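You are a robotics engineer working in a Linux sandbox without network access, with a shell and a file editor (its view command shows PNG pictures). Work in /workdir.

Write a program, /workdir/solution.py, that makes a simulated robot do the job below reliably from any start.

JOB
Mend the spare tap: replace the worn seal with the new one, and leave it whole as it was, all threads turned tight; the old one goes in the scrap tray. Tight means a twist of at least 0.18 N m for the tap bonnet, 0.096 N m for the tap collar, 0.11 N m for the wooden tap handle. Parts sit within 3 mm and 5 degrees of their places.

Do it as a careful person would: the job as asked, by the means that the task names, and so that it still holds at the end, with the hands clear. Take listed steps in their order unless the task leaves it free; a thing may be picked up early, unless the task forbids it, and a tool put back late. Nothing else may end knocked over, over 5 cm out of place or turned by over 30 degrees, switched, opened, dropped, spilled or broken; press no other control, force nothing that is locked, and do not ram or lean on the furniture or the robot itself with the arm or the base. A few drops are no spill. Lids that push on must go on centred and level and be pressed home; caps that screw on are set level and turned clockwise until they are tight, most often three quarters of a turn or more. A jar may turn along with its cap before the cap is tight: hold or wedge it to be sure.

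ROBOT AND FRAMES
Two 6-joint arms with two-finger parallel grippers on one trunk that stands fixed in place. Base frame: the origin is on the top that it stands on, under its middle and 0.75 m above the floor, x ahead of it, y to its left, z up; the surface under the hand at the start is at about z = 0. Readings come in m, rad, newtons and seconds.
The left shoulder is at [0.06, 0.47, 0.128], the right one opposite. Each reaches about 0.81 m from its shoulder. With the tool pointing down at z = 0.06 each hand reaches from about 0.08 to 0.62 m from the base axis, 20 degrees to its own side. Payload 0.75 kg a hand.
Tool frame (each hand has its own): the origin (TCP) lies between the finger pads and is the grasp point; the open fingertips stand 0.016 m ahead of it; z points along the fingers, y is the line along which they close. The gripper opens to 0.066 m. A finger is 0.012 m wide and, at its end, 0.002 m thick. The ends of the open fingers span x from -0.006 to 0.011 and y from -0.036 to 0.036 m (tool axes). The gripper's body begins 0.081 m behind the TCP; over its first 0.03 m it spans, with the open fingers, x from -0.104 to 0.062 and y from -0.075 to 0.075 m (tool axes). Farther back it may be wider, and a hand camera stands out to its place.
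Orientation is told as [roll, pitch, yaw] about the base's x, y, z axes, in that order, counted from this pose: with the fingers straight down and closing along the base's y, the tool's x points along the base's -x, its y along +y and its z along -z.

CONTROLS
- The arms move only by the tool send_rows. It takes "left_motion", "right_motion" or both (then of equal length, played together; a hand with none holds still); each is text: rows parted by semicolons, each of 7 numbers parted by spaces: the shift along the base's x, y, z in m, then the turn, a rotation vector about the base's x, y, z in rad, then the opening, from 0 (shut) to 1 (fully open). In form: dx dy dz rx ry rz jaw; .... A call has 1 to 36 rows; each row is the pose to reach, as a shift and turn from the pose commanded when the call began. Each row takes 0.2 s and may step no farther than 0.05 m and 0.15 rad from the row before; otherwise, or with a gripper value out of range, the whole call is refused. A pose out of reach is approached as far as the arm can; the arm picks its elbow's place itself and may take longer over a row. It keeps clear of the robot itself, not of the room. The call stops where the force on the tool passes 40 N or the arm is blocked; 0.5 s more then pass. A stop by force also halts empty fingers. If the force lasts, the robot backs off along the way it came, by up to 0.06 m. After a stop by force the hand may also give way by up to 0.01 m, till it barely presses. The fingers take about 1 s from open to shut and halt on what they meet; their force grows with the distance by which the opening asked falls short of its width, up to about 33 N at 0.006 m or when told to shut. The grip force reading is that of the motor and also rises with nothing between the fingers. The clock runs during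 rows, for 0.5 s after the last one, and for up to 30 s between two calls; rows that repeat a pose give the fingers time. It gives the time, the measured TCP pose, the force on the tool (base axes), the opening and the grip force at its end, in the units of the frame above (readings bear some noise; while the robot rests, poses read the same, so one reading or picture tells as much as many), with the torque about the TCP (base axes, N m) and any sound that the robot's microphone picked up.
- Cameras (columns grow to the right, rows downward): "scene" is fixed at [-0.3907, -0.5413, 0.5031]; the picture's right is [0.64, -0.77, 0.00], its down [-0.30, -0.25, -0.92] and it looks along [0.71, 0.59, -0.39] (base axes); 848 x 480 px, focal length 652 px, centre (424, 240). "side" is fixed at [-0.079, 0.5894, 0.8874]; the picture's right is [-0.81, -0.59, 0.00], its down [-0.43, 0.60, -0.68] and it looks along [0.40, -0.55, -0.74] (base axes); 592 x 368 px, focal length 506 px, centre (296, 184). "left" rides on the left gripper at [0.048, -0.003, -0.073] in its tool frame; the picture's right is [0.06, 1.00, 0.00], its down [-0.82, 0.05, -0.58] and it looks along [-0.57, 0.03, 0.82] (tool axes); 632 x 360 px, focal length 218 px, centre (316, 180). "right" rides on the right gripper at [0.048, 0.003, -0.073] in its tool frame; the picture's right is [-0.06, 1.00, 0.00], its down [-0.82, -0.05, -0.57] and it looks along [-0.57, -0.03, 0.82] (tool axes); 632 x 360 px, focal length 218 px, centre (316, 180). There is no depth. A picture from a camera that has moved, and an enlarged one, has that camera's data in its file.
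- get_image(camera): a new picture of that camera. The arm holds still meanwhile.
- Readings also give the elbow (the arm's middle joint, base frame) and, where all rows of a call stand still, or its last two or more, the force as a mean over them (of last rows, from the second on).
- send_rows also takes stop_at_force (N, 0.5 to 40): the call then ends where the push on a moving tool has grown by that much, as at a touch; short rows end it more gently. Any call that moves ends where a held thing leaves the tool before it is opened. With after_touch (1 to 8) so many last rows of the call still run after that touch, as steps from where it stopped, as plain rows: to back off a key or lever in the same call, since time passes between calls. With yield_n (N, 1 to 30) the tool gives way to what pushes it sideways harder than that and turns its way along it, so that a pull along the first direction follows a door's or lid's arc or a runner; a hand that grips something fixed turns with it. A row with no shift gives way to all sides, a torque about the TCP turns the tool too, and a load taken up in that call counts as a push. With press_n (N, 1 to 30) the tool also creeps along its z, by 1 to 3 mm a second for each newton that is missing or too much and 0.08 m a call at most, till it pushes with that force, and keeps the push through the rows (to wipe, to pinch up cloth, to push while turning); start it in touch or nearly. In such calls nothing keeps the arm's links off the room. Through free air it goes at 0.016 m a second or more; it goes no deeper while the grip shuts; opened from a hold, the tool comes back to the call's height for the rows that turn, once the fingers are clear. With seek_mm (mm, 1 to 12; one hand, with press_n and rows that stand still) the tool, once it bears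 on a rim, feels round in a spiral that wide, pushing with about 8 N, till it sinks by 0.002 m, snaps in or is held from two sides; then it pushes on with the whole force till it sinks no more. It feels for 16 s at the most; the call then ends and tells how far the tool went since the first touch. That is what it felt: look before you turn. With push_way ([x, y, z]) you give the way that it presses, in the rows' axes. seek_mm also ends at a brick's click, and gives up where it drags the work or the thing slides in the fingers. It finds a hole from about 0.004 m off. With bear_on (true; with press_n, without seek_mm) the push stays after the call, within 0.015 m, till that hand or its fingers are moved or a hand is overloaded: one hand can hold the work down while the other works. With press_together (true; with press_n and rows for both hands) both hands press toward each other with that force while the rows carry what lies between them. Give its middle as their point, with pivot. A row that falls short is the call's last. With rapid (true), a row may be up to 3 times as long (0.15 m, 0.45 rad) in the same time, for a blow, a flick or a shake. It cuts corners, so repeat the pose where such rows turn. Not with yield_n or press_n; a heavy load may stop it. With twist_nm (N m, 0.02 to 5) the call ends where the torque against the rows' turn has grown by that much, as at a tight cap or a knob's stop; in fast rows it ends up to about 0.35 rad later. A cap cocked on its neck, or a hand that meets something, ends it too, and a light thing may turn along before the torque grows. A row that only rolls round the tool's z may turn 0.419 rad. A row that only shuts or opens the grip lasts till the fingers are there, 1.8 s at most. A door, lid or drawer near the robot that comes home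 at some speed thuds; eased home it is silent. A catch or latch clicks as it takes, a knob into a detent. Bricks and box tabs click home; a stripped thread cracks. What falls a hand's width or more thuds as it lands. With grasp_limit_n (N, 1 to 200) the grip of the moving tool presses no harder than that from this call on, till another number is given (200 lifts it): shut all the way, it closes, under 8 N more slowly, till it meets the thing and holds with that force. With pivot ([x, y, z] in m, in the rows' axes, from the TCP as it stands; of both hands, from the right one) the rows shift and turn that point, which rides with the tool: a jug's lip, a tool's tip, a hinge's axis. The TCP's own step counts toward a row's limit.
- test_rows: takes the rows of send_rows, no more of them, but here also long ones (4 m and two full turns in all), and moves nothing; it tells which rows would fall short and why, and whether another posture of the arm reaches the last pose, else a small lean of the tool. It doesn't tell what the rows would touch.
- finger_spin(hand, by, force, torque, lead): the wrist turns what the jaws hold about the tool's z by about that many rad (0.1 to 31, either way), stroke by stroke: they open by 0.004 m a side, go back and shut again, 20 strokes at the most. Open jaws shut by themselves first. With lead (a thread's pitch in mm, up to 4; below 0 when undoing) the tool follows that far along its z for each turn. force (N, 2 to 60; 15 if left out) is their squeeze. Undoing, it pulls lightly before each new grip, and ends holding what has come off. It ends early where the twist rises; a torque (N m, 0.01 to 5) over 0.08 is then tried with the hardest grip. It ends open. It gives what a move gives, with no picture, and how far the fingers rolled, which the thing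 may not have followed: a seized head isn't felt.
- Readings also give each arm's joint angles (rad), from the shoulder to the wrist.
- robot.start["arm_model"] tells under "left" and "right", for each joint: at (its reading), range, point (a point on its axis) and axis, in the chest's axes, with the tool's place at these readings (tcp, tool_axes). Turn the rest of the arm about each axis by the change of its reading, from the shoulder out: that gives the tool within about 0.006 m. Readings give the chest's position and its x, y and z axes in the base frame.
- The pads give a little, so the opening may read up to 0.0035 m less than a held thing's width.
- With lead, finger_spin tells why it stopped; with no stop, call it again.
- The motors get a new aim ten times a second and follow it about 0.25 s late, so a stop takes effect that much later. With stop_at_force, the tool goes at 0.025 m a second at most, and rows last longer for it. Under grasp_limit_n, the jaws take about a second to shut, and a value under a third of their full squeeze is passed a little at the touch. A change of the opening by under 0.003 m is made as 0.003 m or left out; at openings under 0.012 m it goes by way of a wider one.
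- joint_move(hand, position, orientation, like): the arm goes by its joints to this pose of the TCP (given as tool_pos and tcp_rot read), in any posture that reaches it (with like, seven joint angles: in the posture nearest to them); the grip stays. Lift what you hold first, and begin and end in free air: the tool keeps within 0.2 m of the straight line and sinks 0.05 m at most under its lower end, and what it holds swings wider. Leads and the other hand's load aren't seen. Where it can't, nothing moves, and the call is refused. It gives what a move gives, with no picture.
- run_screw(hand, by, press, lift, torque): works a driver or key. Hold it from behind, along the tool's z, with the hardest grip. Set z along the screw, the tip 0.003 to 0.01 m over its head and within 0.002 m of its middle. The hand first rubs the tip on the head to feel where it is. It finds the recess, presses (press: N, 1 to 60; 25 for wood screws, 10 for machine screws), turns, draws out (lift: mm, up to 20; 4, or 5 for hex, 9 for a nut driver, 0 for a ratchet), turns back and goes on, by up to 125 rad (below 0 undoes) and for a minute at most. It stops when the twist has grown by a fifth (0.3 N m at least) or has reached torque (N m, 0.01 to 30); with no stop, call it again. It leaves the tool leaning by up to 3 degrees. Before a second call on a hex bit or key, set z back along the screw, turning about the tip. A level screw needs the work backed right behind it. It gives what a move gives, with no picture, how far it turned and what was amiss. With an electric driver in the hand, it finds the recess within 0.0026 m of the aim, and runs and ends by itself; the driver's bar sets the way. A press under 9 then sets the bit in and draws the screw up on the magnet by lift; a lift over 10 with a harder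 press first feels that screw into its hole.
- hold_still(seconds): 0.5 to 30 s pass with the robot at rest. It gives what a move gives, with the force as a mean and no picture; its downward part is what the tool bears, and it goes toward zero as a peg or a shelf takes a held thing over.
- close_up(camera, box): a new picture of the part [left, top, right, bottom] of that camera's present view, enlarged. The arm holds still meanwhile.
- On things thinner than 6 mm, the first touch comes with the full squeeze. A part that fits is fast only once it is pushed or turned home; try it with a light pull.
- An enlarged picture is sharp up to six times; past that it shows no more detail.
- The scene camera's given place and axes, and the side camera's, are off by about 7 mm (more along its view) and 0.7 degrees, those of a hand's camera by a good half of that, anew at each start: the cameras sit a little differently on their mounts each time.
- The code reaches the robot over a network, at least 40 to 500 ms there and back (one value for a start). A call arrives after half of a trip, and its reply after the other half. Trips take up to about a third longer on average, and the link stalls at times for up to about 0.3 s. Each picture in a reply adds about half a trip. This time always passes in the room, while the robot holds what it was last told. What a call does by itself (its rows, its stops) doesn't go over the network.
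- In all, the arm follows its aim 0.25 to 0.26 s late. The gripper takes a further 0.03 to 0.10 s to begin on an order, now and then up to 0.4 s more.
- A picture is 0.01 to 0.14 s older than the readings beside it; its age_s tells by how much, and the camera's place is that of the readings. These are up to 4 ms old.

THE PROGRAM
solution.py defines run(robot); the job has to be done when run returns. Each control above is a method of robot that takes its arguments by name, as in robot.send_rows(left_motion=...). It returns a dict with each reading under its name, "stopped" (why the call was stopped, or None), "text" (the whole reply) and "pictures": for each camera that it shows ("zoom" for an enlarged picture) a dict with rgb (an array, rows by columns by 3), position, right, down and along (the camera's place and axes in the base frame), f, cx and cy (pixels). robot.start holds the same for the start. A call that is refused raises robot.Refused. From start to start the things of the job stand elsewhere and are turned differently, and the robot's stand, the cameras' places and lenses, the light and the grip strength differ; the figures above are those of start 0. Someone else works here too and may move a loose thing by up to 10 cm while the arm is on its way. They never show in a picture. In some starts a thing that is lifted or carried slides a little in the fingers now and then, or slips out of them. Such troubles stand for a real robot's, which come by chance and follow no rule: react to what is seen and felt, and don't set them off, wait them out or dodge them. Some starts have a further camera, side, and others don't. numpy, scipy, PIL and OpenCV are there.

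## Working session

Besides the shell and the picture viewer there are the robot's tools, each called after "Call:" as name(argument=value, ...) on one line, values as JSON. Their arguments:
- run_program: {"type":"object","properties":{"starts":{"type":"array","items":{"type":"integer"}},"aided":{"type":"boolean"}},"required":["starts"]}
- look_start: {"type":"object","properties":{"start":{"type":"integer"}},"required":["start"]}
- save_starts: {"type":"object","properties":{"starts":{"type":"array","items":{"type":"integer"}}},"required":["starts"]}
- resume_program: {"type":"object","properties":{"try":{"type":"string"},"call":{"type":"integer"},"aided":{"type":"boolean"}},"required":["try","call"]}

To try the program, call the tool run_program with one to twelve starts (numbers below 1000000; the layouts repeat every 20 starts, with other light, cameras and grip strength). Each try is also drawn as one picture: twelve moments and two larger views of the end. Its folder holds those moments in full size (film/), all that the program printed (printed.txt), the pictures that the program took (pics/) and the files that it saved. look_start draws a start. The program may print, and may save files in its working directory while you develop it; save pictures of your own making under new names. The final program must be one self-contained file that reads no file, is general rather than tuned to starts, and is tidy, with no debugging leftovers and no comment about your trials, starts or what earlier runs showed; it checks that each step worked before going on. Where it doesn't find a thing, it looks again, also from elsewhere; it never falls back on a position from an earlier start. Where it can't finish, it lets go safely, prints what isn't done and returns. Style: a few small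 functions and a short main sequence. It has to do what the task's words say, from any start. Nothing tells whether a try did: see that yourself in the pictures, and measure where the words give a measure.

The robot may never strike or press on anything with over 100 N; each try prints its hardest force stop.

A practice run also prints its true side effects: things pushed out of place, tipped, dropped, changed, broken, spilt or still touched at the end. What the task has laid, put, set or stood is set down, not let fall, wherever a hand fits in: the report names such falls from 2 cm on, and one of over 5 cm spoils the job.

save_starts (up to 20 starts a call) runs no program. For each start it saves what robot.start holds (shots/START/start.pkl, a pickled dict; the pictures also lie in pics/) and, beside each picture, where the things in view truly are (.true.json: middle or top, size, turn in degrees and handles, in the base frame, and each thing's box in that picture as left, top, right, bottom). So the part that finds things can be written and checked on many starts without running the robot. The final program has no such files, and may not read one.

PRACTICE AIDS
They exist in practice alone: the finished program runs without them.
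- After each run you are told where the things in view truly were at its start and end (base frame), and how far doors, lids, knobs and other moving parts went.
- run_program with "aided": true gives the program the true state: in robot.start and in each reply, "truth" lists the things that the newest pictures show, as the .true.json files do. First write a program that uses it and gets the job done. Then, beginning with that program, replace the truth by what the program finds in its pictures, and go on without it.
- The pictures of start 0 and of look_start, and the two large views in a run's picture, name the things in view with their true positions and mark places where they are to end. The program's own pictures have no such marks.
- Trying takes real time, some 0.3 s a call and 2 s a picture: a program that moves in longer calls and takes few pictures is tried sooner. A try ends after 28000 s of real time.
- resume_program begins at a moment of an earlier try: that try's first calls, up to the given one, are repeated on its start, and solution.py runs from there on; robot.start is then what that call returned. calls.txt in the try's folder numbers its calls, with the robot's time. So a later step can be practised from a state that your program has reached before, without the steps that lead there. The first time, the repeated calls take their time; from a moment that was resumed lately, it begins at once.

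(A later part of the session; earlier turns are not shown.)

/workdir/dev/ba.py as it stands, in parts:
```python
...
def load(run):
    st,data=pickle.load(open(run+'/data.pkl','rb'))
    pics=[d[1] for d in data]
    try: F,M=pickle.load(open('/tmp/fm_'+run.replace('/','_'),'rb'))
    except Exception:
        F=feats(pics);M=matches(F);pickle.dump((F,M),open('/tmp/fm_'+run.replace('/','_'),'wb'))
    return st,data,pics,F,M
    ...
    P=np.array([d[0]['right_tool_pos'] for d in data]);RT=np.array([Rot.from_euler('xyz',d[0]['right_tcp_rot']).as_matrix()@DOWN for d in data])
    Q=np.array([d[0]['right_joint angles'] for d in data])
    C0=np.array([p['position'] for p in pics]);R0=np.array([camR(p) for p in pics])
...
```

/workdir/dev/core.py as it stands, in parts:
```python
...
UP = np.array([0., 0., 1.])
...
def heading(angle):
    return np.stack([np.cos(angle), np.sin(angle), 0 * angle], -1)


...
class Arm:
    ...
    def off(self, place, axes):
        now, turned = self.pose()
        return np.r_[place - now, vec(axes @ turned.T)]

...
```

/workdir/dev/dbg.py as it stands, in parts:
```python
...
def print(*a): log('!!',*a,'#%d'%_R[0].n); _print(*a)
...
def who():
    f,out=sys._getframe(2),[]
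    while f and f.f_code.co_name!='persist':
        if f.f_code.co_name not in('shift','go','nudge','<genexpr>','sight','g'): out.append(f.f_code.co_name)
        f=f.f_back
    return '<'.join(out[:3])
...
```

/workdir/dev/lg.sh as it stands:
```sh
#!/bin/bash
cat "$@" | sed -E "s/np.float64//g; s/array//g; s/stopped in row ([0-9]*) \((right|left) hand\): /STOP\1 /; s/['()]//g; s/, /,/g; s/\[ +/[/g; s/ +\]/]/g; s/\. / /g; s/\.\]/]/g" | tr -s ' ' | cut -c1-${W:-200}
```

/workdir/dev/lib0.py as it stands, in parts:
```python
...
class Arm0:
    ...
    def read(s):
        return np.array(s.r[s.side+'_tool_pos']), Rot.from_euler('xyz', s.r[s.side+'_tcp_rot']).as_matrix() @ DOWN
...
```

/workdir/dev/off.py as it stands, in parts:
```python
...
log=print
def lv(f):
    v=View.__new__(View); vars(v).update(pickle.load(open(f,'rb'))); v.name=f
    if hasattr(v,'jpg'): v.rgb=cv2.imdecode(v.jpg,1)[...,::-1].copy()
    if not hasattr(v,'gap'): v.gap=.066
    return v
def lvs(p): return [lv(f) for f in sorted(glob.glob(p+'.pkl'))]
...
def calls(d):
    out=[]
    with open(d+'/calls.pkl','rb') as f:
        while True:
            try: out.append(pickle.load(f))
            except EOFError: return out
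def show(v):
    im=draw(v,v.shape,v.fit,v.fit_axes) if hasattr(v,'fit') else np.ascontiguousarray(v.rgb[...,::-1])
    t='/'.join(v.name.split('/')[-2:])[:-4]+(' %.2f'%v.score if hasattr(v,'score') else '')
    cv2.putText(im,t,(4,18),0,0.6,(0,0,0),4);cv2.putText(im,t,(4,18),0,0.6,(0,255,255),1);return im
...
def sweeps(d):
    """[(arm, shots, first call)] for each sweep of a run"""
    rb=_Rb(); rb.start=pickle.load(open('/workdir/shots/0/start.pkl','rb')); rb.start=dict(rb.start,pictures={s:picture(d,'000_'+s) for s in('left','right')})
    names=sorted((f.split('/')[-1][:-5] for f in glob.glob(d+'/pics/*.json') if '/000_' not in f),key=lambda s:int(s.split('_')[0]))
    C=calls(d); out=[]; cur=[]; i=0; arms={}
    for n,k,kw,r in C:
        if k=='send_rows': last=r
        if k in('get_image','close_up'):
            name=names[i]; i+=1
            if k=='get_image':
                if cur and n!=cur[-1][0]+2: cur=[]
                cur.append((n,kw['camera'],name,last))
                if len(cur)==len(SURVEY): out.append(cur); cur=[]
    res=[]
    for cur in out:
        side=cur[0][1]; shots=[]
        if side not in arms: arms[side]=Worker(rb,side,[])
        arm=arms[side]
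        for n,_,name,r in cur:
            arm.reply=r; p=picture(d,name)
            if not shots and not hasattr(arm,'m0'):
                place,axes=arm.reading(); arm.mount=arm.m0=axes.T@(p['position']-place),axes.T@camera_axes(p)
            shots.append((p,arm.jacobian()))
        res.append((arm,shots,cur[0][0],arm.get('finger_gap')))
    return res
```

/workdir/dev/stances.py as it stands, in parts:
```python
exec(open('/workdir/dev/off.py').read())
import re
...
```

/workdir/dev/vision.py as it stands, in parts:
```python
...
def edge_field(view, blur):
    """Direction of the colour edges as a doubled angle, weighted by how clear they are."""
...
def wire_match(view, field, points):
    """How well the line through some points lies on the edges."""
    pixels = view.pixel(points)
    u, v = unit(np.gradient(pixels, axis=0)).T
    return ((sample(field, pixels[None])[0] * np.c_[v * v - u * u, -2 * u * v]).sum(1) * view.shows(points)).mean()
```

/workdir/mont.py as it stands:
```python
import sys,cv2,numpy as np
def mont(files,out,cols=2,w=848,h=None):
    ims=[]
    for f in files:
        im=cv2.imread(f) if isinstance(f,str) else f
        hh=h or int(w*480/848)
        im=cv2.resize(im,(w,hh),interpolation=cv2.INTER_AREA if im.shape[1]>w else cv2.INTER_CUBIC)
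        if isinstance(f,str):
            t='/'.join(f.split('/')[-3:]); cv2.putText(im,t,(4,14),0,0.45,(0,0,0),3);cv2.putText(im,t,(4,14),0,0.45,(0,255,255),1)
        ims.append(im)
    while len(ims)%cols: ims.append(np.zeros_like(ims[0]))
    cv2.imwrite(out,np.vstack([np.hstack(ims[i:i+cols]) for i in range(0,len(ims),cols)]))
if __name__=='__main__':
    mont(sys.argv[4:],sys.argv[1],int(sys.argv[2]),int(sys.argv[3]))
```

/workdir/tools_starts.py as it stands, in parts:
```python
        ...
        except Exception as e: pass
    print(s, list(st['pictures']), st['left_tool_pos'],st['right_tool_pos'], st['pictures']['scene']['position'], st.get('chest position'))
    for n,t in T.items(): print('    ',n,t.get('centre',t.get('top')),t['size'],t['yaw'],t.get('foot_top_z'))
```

```bash
cd /workdir; f(){ W=150 dev/lg.sh runs/$1/log.txt | awk -v a=$2 -v b=$3 '{if(match($0,/#[0-9]+/)) n=substr($0,RSTART+1,RLENGTH-1)+0} n>=a&&n<=b' | awk '/ stance /{ if($0~/\] \[[-0-9. ]*\]$/){l=$0; next} } {if(l){print l; l=""} print}' | grep -v -E "sweep|follow|overlook|find_tap|settle<approach|slide<pick|relax" | awk '/slide</{s=$0; next} {if(s){print s; s=""} print}' | cut -c1-${4:-130}; }; declare -f f > dev/f.sh; f 033_start150 1150 1300
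```

```text
 stock 1 [0.3187 -0.0985 0.0011] facing -53 stand [303,-91,76] -54.0/0 washer [319,-543,3] 109.0/0
 fit v413 stance [241.2 -209.1 2.2] d [-0.8 -3.1 -9.8] s 0.67 tool [-10.6 1.6 331.5] 
 grip<approach<pick #1173 p [133.9 -276.1 313.6] t [15.9 14.9] gap 42.2 F [1.2 -0.9 -0.2] T 0.05 q6 0.43 
 fit v414 approach [241.2 -208 2.8] d [0 1.1 0.5] s 0.82 tool [2.5 -45.2 71] 
 approach<pick<pick #1179 p [236.2 -210.3 54.3] t [-0.6 -0.8] gap 42.2 F [-2.5 -2 0.1] T -0.04 q6 -0.73 
 fit v416 approach [241.8 -207.3 0.6] d [0.5 0.7 -2.2] s 0.58 tool [-2.9 -5.6 54] 
 slide<approach<pick #1189 p [241.5 -204.1 19.4] t [-0 0] gap 42.2 F [0.9 0.7 1.7] T 0.03 q6 -0.74 
 grip<clasp<pick #1190 p [241 -204.9 18] t [-0.2 -0.2] gap 31.8 F [-0.6 -0.4 0.4] T 0.0 q6 -0.74 
 settle<centre<clasp #1191 p [241.4 -204.4 17.9] t [-0 0.1] gap 31.8 F [0.8 0.8 0.2] T -0.03 q6 -0.74 
 fit v417 centre [241.5 -207.8 0.6] d [-0.3 -0.5 0] s 0.58 tool [3.1 0.7 17.6] 
 grip<clasp<pick #1193 p [241.3 -204.4 17.8] t [-0 0] gap 21.1 F [-0.4 -0.2 0.5] T 0.0 q6 -0.74 
 picked stand [303,-91,76] -54.0/0 washer [319,-543,3] 109.0/0
 roll<lower_on<mount #1203 p [297.7 -130.7 185] t [-1.8 -1.7] gap 21.1 F [-1.7 -2.5 -2.3] T 0.02 q6 -2.50 
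 settle<lower_on<mount #1204 p [294.8 -113.3 181.5] t [-0.5 -0.5] gap 21.1 F [-2.2 -4.3 -0.8] T -0.02 q6 -2.47 
 settle<lower_on<mount #1205 p [296.4 -107.9 181] t [0.4 0.8] gap 21.1 F [2.1 2.3 1] T 0.01 q6 -2.46 
 fit v418 lower_on [319.1 -98.1 1.1] d [0.4 0.3 0] s 0.73 tool [22.6 0.3 180.1] 
 fit v419 lower_on [319.2 -97.9 1.1] d [0.1 0.2 0] s 0.61 tool [22.8 0.1 180.1] 
 fit v420 in_hand [299.7 -106.6 163.1] d [-0.2 0.3 -0.7] s 0.69 tool [2.9 -0.1 17.9] 
 settle<lower_on<mount #1209 p [311.4 -100.3 179.3] t [0.1 0.3] gap 21.1 F [-3.2 -3.3 -2] T 0.02 q6 -2.48 
 settle<lower_on<mount #1210 p [315.1 -98.9 178.3] t [0.1 0.3] gap 21.1 F [-3.8 -3.3 -2.5] T 0.0 q6 -2.48 
 settle<lower_on<mount #1211 p [315.5 -98.6 178] t [0.1 0.4] gap 21.1 F [1.5 1.6 1.1] T 0.02 q6 -2.48 
 settle<lower_on<mount #1212 p [316.8 -99.7 176.4] t [0.3 0.2] gap 21.1 F [1.6 2.3 1.6] T 0.01 q6 -2.48 
 settle<lower_on<mount #1213 p [316.5 -99.9 172.9] t [0.4 0.2] gap 21.1 F [2.3 4.1 1.6] T -0.02 q6 -2.48 
 settle<lower_on<mount #1214 p [315.6 -99.2 173.1] t [0.2 0.3] gap 21.1 F [-0.7 -0.4 -0.9] T 0.02 q6 -2.49 
 settle<lower_on<mount #1215 p [315.7 -99.1 173.3] t [0.3 0.3] gap 21.1 F [-0.3 -1.1 -1.7] T 0.03 q6 -2.49 
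 settle<lower_on<mount #1216 p [316.3 -98.3 174.7] t [0.4 0.6] gap 21.1 F [-1.3 -1.8 -1.3] T -0.03 q6 -2.48 
 settle<lower_on<mount #1217 p [316.1 -98.7 174.9] t [0.3 0.5] gap 21.1 F [-1.9 -1.8 -1.5] T 0.01 q6 -2.48 
 settle<lower_on<mount #1218 p [316.1 -98.8 174.9] t [0.3 0.5] gap 21.1 F [1.2 2.1 1] T 0.02 q6 -2.48 
 slide<lower_on<mount #1234 p [315.8 -99.5 139] t [-0.2 -0.1] gap 21.1 F [1.1 2 0.9] T 0.0 q6 -2.48 
 grip<mount #1235 p [315.8 -99.7 137.3] t [-0.1 0] gap 36.3 F [1.9 4 0.4] T -0.06 q6 -2.48 
 fit v421 mount [319.1 -98.2 119.1] d [-0.1 -0.2 0] s 0.45 tool [2.9 -0.3 18.4] 
 grip<mount #1237 p [315.5 -100.2 137.3] t [-0.2 -0.1] gap 42.2 F [-0.8 -0.5 -0.5] T 0.02 q6 -2.48 
 truth stand [303,-91,76] -54.0/0 washer [319,-543,3] 109.0/0
== mount_bonnet call 1237 t 1488.9
 roll<rise<cheapest #1239 p [318.5 -98.3 199.8] t [0.8 0.8] gap 42.2 F [3.4 4.6 1.3] T 0.05 q6 0.00 
 grip<approach<pick #1247 p [318.4 -98.4 199.6] t [0.8 0.8] gap 52.2 F [2.5 4.6 1.7] T 0.03 q6 0.00 
 fit v422 approach [268.4 -477.3 15.9] d [0.5 0.5 0.7] s 0.55 tool [-8 -41.7 69.8] 
 approach<pick<pick #1255 p [238.9 -480.1 62.8] t [21.8 -3.2] gap 52.2 F [0.4 0.8 2.2] T 0.01 q6 0.18 
 fit v424 approach [267.5 -477 16.5] d [-0.9 0.3 0.6] s 0.52 tool [-8.7 5.9 53.2] 
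 slide<approach<pick #1298 p [250.1 -475.3 37.3] t [22 -1.1] gap 52.2 F [-0.3 1.7 2.1] T -0.14 q6 0.14 right hand out of reach,app
!! bonnet: something is in the way #1298
 grip<let_go<let_go #1299 p [250.1 -475.3 37.3] t [22 -1.1] gap 52.2 F [0.4 1.7 2.5] T -0.11 q6 0.14 
```

```bash
cd /workdir; python3 - <<'E'
exec(open('/workdir/dev/off.py').read())
import collections,re
for s in (150,140,134,146,142):
    C=calls('runs/033_start%d'%s); seen=collections.OrderedDict()
    for n,k,kw,r in C:
        if k=='send_rows' and 'out of reach' in r['text']:
            l=[x for x in r['text'].split('\n') if 'out of reach' in x][0]
            side='left' if 'left_motion' in kw else 'right'
            key=(n//100,re.sub(r'[\d.]+ (m|rad)','',l)[60:140])
            if key not in seen: seen[key]=1; print(s,n,l[55:220],r[side+'_tool_pos'],r[side+'_joint angles'])
E
python3 - <<'E'
import pickle
m=pickle.load(open('/workdir/shots/0/start.pkl','rb'))['arm_model']['right']; print(m['range'])
E
```

```text
150 1264 an: row 1 (row 1: the arm would meet the robot's body; short by 0.006 m and 0.0 rad) [0.2413, -0.4693, 0.0352] [-0.009, -0.606, 0.0, 2.841, 0.021, 0.564, 0.129]
134 1290 an: row 1 (row 1: the arm would meet the robot's body; short by 0.004 m and 0.0 rad) [0.2439, -0.4747, 0.037] [-0.014, -0.607, 0.0, 2.84, -0.021, 0.555, 0.04]
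134 1300 an: row 1 (row 1: the arm would meet the robot's body; short by 0.006 m and 0.0 rad) [0.243, -0.4748, 0.0355] [-0.014, -0.606, 0.0, 2.843, -0.021, 0.553, 0.04]
146 1115 an: row 4 (row 4: the arm would meet the robot's body; short by 0.004 m and 0.0 rad) [0.2509, -0.4886, 0.0437] [0.585, -0.496, 0.0, 2.899, -1.007, 0.798, 2.075]
146 1116 an: row 2 (row 2: the arm would meet the robot's body; short by 0.003 m and 0.0 rad) [0.2507, -0.4887, 0.0435] [0.585, -0.496, 0.0, 2.901, -1.007, 0.798, 2.075]
146 1134 an: row 6 (row 6: the arm would meet the robot's body; short by 0.003 m and 0.0 rad) [0.2479, -0.4765, 0.0345] [-0.73, -0.354, 0.0, 2.833, 0.922, 0.86, -2.086]
146 1140 an: row 1 (row 1: the arm would meet the robot's body; short by 0.018 m and 0.0 rad) [0.2429, -0.4789, 0.0409] [-0.773, -0.394, 0.0, 2.829, 0.878, 0.911, -2.054]
[[-3.05433, 3.05433], [-1.81514, 1.22173], [0.0, 0.0], [0.03491, 3.10669], [-3.05433, 3.05433], [-1.8326, 2.19911], [-3.05433, 3.05433]]
```

```bash
cd /workdir; . dev/f.sh; f 033_start150 1590 1660 110 | head -30; echo; f 033_start140 1110 1250 150 | grep -v -E "settle<|grip<" | head -60
```

```text
 slide<lower_on<mount #1590 p [308.8 -101.8 136.3] t [0.2 0.3] gap 31.4 F [-2.1 -2.4 18.3] T 0.0 q6 -2.48 
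!! bonnet: something is in the way #1590
 comes_away<let_go<let_go #1591 p [308.3 -102.9 136.4] t [-1 -1.5] gap 30.0 F [-0.4 1.1 -4.6] T 0.05 q6 -2.48 
 grip<let_go<let_go #1592 p [306.9 -104.4 136.6] t [-1.4 -2] gap 51.8 F [-2 -3.4 -1.9] T -0.06 q6 -2.48 
 roll<rise<travel #1594 p [311.6 -102 199.6] t [-0.4 -1.6] gap 51.8 F [1.6 3 -1.3] T -0.04 q6 0.00 
 stock 2 [0.3202 -0.0956 0.0011] facing -56 stand [303,-91,76] -54.0/0 bonnet [247,-471,16] -92.0/90
 fit v2240 stance [379.7 -48.7 3.6] d [-18.3 -18.7 -8.4] s 0.23 tool [18.7 -7.7 332] 
 fit v2386 stance [365.3 -51.4 25.2] d [-1 -1.1 4.2] s 0.33 tool [19.2 -0.6 306.9] [49.2 11.8]
 fit v2388 stance [270.6 -354.8 -5.1] d [-5.4 -2.8 -17.1] s 0.13 tool [-3 21.6 315.9] 
 fit v2534 stance [280.3 -368.7 9.4] d [0.2 -1.4 -0.5] s 0.20 tool [-6.7 3.4 303.7] [49 -4.1]
 fit v2536 stance [359.3 140.9 -5.1] d [-0.7 0.9 -17.1] s 0.27 tool [-21.4 22 351.3] 
 fit v2682 stance [346.6 141.8 13.1] d [1.4 4.5 -1.6] s 0.35 tool [-24.6 30.1 330.9] [52.8 -0.8]
 fit v2684 stance [336.3 97.1 9.7] d [-1.7 -2.9 -2.3] s 0.24 tool [-18 12.8 325.9] 
 fit v2830 stance [335 99.5 37] d [-1.1 -2.3 1.7] s 0.24 tool [-30.1 10.9 301.5] [-54.4 4.8]
 fit v2832 stance [683.1 -183 28.9] d [21.1 15 16.9] s 0.20 tool [-50.7 29.2 325.3] 
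 fit v2978 stance [660.5 -181.6 35.4] d [-3.2 -0.7 3.1] s 0.36 tool [-35.4 38.3 309.8] [11.5 -56]
 fit v2980 stance [355.5 -59.3 -6.5] d [46.7 42.5 -18.5] s 0.23 tool [-56.4 -8.1 380.7] 
 fit v3126 stance [344.4 -56.1 7.2] d [1.5 0.7 -2.3] s 0.33 tool [-59.4 0.9 365.5] [34.2 -45.6]
!! bonnet: not found #1658
 grip<let_go<let_go #1659 p [68.3 -171.7 309.1] t [32.2 11.5] gap 51.8 F [-0.7 0.6 0.8] T 0.0 q6 0.82 

!! bonnet: the held thing left the tool #1110
 stock 2 [0.2152 -0.0889 -0.0034] facing -81 stand [217,-88,76] -87.0/0 bonnet [344,-497,16] 80.0/90
 fit v1787 stance [217 -328.5 -2.8] d [17 -10.5 -14.8] s 0.17 tool [-13.9 -23.5 331.5] 
 fit v1933 stance [208.7 -328.1 11.6] d [0.1 0.1 -1.4] s 0.32 tool [-9.7 -12.6 319.7] [54.2 -17.3]
 fit v1935 stance [503.3 -314.4 25.1] d [19.3 -2.4 13.1] s 0.12 tool [-35.4 4.6 391.8] 
 fit v2081 stance [459.6 -286.9 18.3] d [1.3 3.2 -2.9] s 0.20 tool [5.4 36 399.4] [27.7 -4.5]
 fit v2083 stance [615.5 -509.3 11.6] d [17.5 -3.3 -0.4] s 0.05 tool [-26.8 3.3 401.1] 
 fit v2229 stance [613.7 -513.5 18.5] d [2.8 0.2 -1.9] s 0.14 tool [-29.1 2.9 393.3] [42.4 -1.3]
 fit v2231 stance [233.2 111.9 -3.8] d [5.2 -8.1 -15.8] s 0.22 tool [1.4 -13.9 411.8] 
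 fit v2377 stance [239.2 117.8 8.9] d [-1 2.4 -2.8] s 0.29 tool [-10.9 -10 403.6] [-57.2 -1.6]
 fit v2379 stance [676.9 -442.9 11.6] d [-21.1 21.1 -0.4] s 0.14 tool [22.9 24.8 398.7] 
 fit v2525 stance [679.8 -453 10.5] d [1.6 0.6 -3.2] s 0.41 tool [18.4 15.5 396.3] [0.5 -56.6]
 fit v2527 stance [347 -494.2 -5.4] d [49.1 11.2 -17.4] s 0.33 tool [-41.8 15.9 373.8] 
 fit v2673 stance [353.6 -497.2 16.1] d [-0.5 -0.3 0.9] s 0.57 tool [-53.3 21.2 355] [-56.5 9.4]
 fit v2674 approach [352 -496.6 13.2] d [-1.6 0.6 -2.9] s 0.53 tool [17.3 -49.7 63.6] 
 approach<pick<pick #1185 p [355.9 -501.9 65.4] t [-19.5 7.6] gap 52.0 F [0.8 -0.2 2] T 0.0 q6 -2.88 
 fit v2676 approach [352.4 -496.9 13.3] d [0.4 -0.3 0.1] s 0.50 tool [13.8 -4.1 50.4] 
 slide<approach<pick #1196 p [343.1 -495.6 26.1] t [-20.7 8.2] gap 52.0 F [1 0 1.6] T 0.0 q6 -2.90 
 fit v2677 centre [352 -497 14] d [-0.4 -0.1 0.6] s 0.60 tool [12.8 -2.8 6.8] 
 picked stand [217,-88,76] -87.0/0 bonnet [346,-499,30] 66.0/90
 fit v2678 in_hand [262.8 -483.3 55.2] d [4.8 0.1 -2.5] s 0.48 tool [10.5 -3 8.4] 
 touch_down<set_down<park #1218 p [267.2 -479 23.6] t [24.6 2.9] gap 33.1 F [1.2 -0.1 1.4] T -0.04 q6 -0.54 STOP13 the force on the tool changed by as
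 touch_down<set_down<park #1219 p [268.3 -479.2 23.8] t [24.9 2.9] gap 33.1 F [2.6 1.2 1.2] T -0.06 q6 -0.54 STOP3 the force on the tool changed by as
 fit v2679 set_down [264.4 -483.7 10.8] d [1.4 -1.1 -6.2] s 0.40 tool [7.6 -4.3 9.9] 
 fit v2680 approach [253.7 -491.9 3.8] d [-10.7 -8.2 -7] s 0.29 tool [19.9 -52.3 80.3] 
 approach<pick<pick #1234 p [294.5 -477.1 42.8] t [-30.5 -10.4] gap 52.0 F [3.5 1.3 -1.5] T -0.06 q6 -0.13 
 fit v2682 approach [251.5 -491 -2.2] d [-2.2 0.9 -6] s 0.25 tool [12.7 1.2 62.5] 
 slide<approach<pick #1243 p [276.2 -482.4 12.4] t [-30 -11] gap 52.0 F [7.3 1.3 32.2] T -0.36 q6 -0.13 
 fit v2683 centre [252.6 -491.7 -5.1] d [1.1 -0.7 -2.9] s 0.27 tool [11.3 1.4 28.8] 
!! bonnet: the force on the tool passed its limit at 47 N the readings are from after the stop #1247
```

```bash
cd /workdir; cat > /tmp/t.py <<'E'
exec(open('/workdir/dev/off.py').read())
import re
def near(d,a,b,whos):
    n=0; out=[]
    for l in open('runs/%s/log.txt'%d):
        m=re.search(r'#(\d+)',l)
        if m: n=int(m[1])
        m=re.match(r'\s+fit v(\d+) (\w+)',l)
        if m and a<=n<=b and m[2] in whos: out.append(int(m[1]))
    return out
def get(d,n): return lvs('runs/%s/v%03d_*'%(d,n))[0]
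if __name__=='__main__':
  ims=[]
  for d,a,b,w in (('033_start134',1091,1330,('approach','set_down')),('033_start140',2126,2230,('approach','set_down'))):
    L=near(d,a,b,w); print(d,L)
    for n in L[:9]: ims.append(show(get(d,n)))
  mont(ims,'/tmp/m.jpg',4,440)
E
python3 /tmp/t.py; . dev/f.sh; f 033_start134 1091 1160 110 | grep -E "fit|!!"
```

```text
033_start134 [909, 1658, 1660, 1663, 1664, 1666]
033_start140 [5314, 5316]
!! bonnet: the held thing left the tool #1091
 fit v168 stance [304.7 -382.6 15.5] d [-7.3 7.4 3.5] s 0.40 tool [-15.4 11.4 306.1] 
 fit v314 stance [307.8 -382 4.2] d [1 1.1 0.6] s 0.50 tool [-16.7 9.6 317.6] [9.7 -3.2]
 fit v316 stance [310.4 -225.2 -3.8] d [-3.6 -5.2 -15.8] s 0.14 tool [-3.6 13.4 351.9] 
 fit v462 stance [306.3 -211 31.4] d [2.7 -0.3 1.5] s 0.25 tool [-23.5 30.1 324] [-11.7 48.1]
 fit v464 stance [446 -633.1 3.5] d [8 -19.1 -8.5] s 0.10 tool [-24.5 3.5 347.4] 
 fit v610 stance [462.3 -623.5 6.8] d [3.1 -1.4 -3.1] s 0.29 tool [-35.6 18.7 351] [-0.6 -50.3]
 fit v612 stance [613.6 -518.2 14.6] d [13.6 -10.2 2.6] s 0.04 tool [-32.9 9 341.4] 
 fit v758 stance [622.6 -502.6 22.5] d [-0.3 0.2 0.5] s 0.07 tool [-41.9 26.4 339.8] [-14.3 -55.5]
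 fit v760 stance [542.9 -485 0.8] d [-21.1 -1 -11.2] s 0.20 tool [10.6 12.5 340.2] 
 fit v906 stance [535 -492.7 16] d [0.1 0.5 0.8] s 0.30 tool [10.9 7.2 322.2] [41.7 32]
 fit v908 stance [339.5 -469.9 -4.6] d [52.8 -30.5 -16.6] s 0.41 tool [-57.4 -24.5 319.4] 
 fit v909 approach [305.6 -392.8 13.3] d [1 -10.2 -2.2] s 0.03 tool [1.8 -55 76.3] 
!! bonnet: not seen where it should be #1160
```

View /tmp/m.jpg

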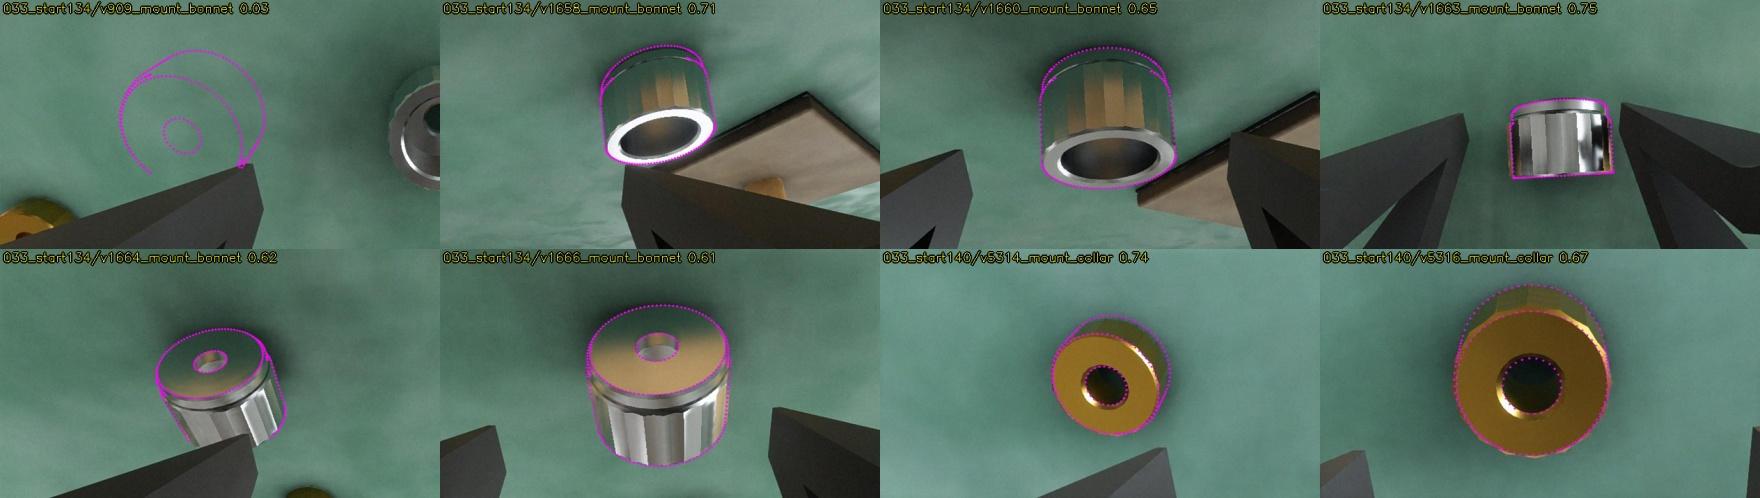

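```bash
cd /workdir; cat > /tmp/u.py <<'E'
import sys
__name__='x'
exec(open('/tmp/t.py').read())
def scan(v,z,rs):
    f=edge_field(v,.9); ring=heading(np.linspace(0,2*np.pi,80))
    return ' '.join('%.1f:%d'%(r,100*wire_match(v,f,v.fit+(r*ring+z*UP)@v.fit_axes.T/1000)) for r in rs)
for n in(1658,1660): print('bonnet under',scan(get('033_start134',n),0,np.arange(10.6,17,.4)))
for n in(1664,1666): print('bonnet top',scan(get('033_start134',n),22,np.arange(3.5,7,.4)))
for n in(5314,5316): print('collar under',scan(get('033_start140',n),12,np.r_[np.arange(3.8,6.3,.2),np.arange(10.6,12.1,.2)]))
for d in('033_start152','033_start153','033_start157','031_start119'):
    v=[v for v in lvs('runs/%s/v*mount_collar'%d) if v.who.startswith('approach')][-1]
    print('collar top  ',scan(v,12,np.r_[np.arange(3.8,6.3,.2),np.arange(10.6,12.1,.2)]))
E
python3 /tmp/u.py
```

```text
bonnet under 10.6:39 11.0:59 11.4:82 11.8:88 12.2:80 12.6:79 13.0:61 13.4:40 13.8:30 14.2:23 14.6:22 15.0:29 15.4:46 15.8:74 16.2:78 16.6:76
bonnet under 10.6:36 11.0:34 11.4:29 11.8:15 12.2:23 12.6:53 13.0:76 13.4:48 13.8:16 14.2:7 14.6:5 15.0:8 15.4:13 15.8:51 16.2:78 16.6:64
bonnet top 3.5:-15 3.9:-10 4.3:13 4.7:63 5.1:74 5.5:44 5.9:12 6.3:4 6.7:0
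bonnet top 3.5:-9 3.9:-4 4.3:14 4.7:47 5.1:69 5.5:25 5.9:-5 6.3:-11 6.7:-9
collar under 3.8:36 4.0:64 4.2:82 4.4:84 4.6:72 4.8:47 5.0:37 5.2:38 5.4:39 5.6:37 5.8:25 6.0:12 6.2:7 10.6:36 10.8:43 11.0:64 11.2:79 11.4:81 11.6:76 11.8:63 12.0:41
collar under 3.8:19 4.0:33 4.2:65 4.4:72 4.6:45 4.8:14 5.0:17 5.2:38 5.4:50 5.6:33 5.8:12 6.0:1 6.2:4 10.6:7 10.8:13 11.0:33 11.2:69 11.4:58 11.6:57 11.8:71 12.0:62
collar top   3.8:26 4.0:33 4.2:64 4.4:86 4.6:73 4.8:34 5.0:13 5.2:9 5.4:0 5.6:3 5.8:2 6.0:4 6.2:1 10.6:2 10.8:9 11.0:40 11.2:64 11.4:62 11.6:54 11.8:53 12.0:46
collar top   3.8:26 4.0:36 4.2:67 4.4:86 4.6:72 4.8:29 5.0:8 5.2:3 5.4:3 5.6:2 5.8:3 6.0:2 6.2:0 10.6:4 10.8:10 11.0:33 11.2:63 11.4:53 11.6:62 11.8:68 12.0:44
collar top   3.8:21 4.0:46 4.2:70 4.4:82 4.6:66 4.8:32 5.0:10 5.2:4 5.4:3 5.6:2 5.8:1 6.0:0 6.2:0 10.6:8 10.8:9 11.0:35 11.2:63 11.4:56 11.6:56 11.8:67 12.0:53
collar top   3.8:30 4.0:41 4.2:66 4.4:78 4.6:64 4.8:36 5.0:11 5.2:6 5.4:1 5.6:2 5.8:0 6.0:0 6.2:0 10.6:9 10.8:24 11.0:49 11.2:69 11.4:59 11.6:45 11.8:37 12.0:40
```

```bash
cd /workdir; cat > /tmp/u.py <<'E'
exec(open('/workdir/dev/off.py').read())
import re,collections
R=collections.defaultdict(list); B=collections.defaultdict(list)
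ring=heading(np.linspace(0,2*np.pi,60))
for d in sorted(glob.glob('runs/03[123]*')):
    pend=[]
    for l in open(d+'/log.txt'):
        if l.startswith('=='): part=l.split()[1].split('_')[-1]
        m=re.match(r'\s+fit v(\d+) (approach|centre|set_down|mount|lower_on|in_hand) (\[.*?\]) d .*? s (\S+)',l)
        if m:
            z=float(m[3][1:-1].split()[2]); pend.append((float(m[4]),d[-3:]+':'+m[1],m[2],z,part))
            if m[2]=='approach' and z<50 and part in('collar','bonnet'):
                f=glob.glob(d+'/v%03d_*.pkl'%int(m[1]))[0]; v=lv(f)
                if v.fit_axes[2,2]>.99 and v.score>.3:
                    h,r=(.012,.0054) if part=='collar' else (.022,.0129)
                    B[part].append((round(float(wire_match(v,edge_field(v,.9),v.fit+h*UP+r*ring)),2),d[-3:]+':'+m[1]))
        if l.startswith('!!') and 'FAULT' not in l and 'empty' not in l and 'left the' not in l: pend=[]
        if l.startswith('   picked') or l.startswith('   truth'):
            for s,n,w,z,p in pend: R[w,'table' if z<50 and abs(z)>-1 and not(w=='lower_on') else 'tap'].append((s,n,p))
            pend=[]
for k in sorted(R): print(k,len(R[k]),' '.join('%s/%s/%s'%x for x in sorted(R[k])[:7]))
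for k in B: print(k,len(B[k]),sorted(B[k],reverse=True)[:16])
E
python3 /tmp/u.py
```

```text
('approach', 'table') 505 0.28/150:2225/bonnet 0.31/140:3580/bonnet 0.33/140:1007/bonnet 0.33/140:3588/bonnet 0.35/157:1053/bonnet 0.36/140:3595/bonnet 0.36/140:949/bonnet
('approach', 'tap') 210 0.34/134:059/washer 0.37/104:055/seal 0.39/127:259/seal 0.39/134:086/seal 0.4/156:136/washer 0.41/104:053/seal 0.41/140:971/seal
('centre', 'table') 267 0.27/138:679/seal 0.29/138:681/seal 0.29/138:682/seal 0.31/138:680/seal 0.32/150:2226/bonnet 0.33/140:3582/bonnet 0.33/140:3583/bonnet
('centre', 'tap') 543 0.36/138:406/seal 0.37/156:162/seal 0.38/134:087/seal 0.38/146:172/seal 0.4/122:1156/seal 0.41/121:069/seal 0.42/119:057/seal
('in_hand', 'table') 152 0.22/157:131/handle 0.27/150:137/handle 0.28/134:2675/handle 0.29/134:2674/handle 0.29/146:080/handle 0.31/156:081/handle 0.32/157:136/handle
('in_hand', 'tap') 91 0.36/140:3584/bonnet 0.38/153:086/seal 0.41/150:400/seal 0.42/152:121/seal 0.44/123:245/seal 0.46/134:2565/bonnet 0.5/150:386/seal
('lower_on', 'tap') 144 0.43/111:083/bonnet 0.47/146:194/seal 0.48/127:310/bonnet 0.48/138:906/seal 0.48/146:1279/bonnet 0.48/152:136/bonnet 0.49/104:067/seal
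('mount', 'tap') 72 0.41/138:916/washer 0.41/153:120/washer 0.43/111:077/washer 0.43/156:194/washer 0.44/104:101/washer 0.44/119:077/washer 0.44/146:204/washer
('set_down', 'table') 135 0.4/140:3585/bonnet 0.49/140:953/bonnet 0.49/157:1057/bonnet 0.53/157:1262/bonnet 0.54/140:3602/bonnet 0.57/134:126/seal 0.6/134:2566/bonnet
collar 82 [(0.51, '140:5316'), (0.45, '140:5333'), (0.44, '140:5331'), (0.39, '140:5314'), (0.16, '128:099'), (0.14, '125:295'), (0.13, '153:144'), (0.13, '128:097'), (0.1, '121:148'), (0.09, '153:162'), (0.09, '121:136'), (0.08, '152:144'), (0.08, '146:1297'), (0.08, '111:090'), (0.07, '153:158'), (0.07, '153:156')]
bonnet 85 [(0.36, '140:949'), (0.35, '140:3595'), (0.33, '157:1098'), (0.28, '157:1053'), (0.27, '140:1007'), (0.22, '150:1328'), (0.16, '157:1096'), (0.15, '150:1326'), (0.14, '153:030'), (0.11, '157:1051'), (0.1, '150:2223'), (0.09, '155:053'), (0.09, '140:3593'), (0.08, '125:319'), (0.07, '156:111'), (0.06, '140:1005')]
```

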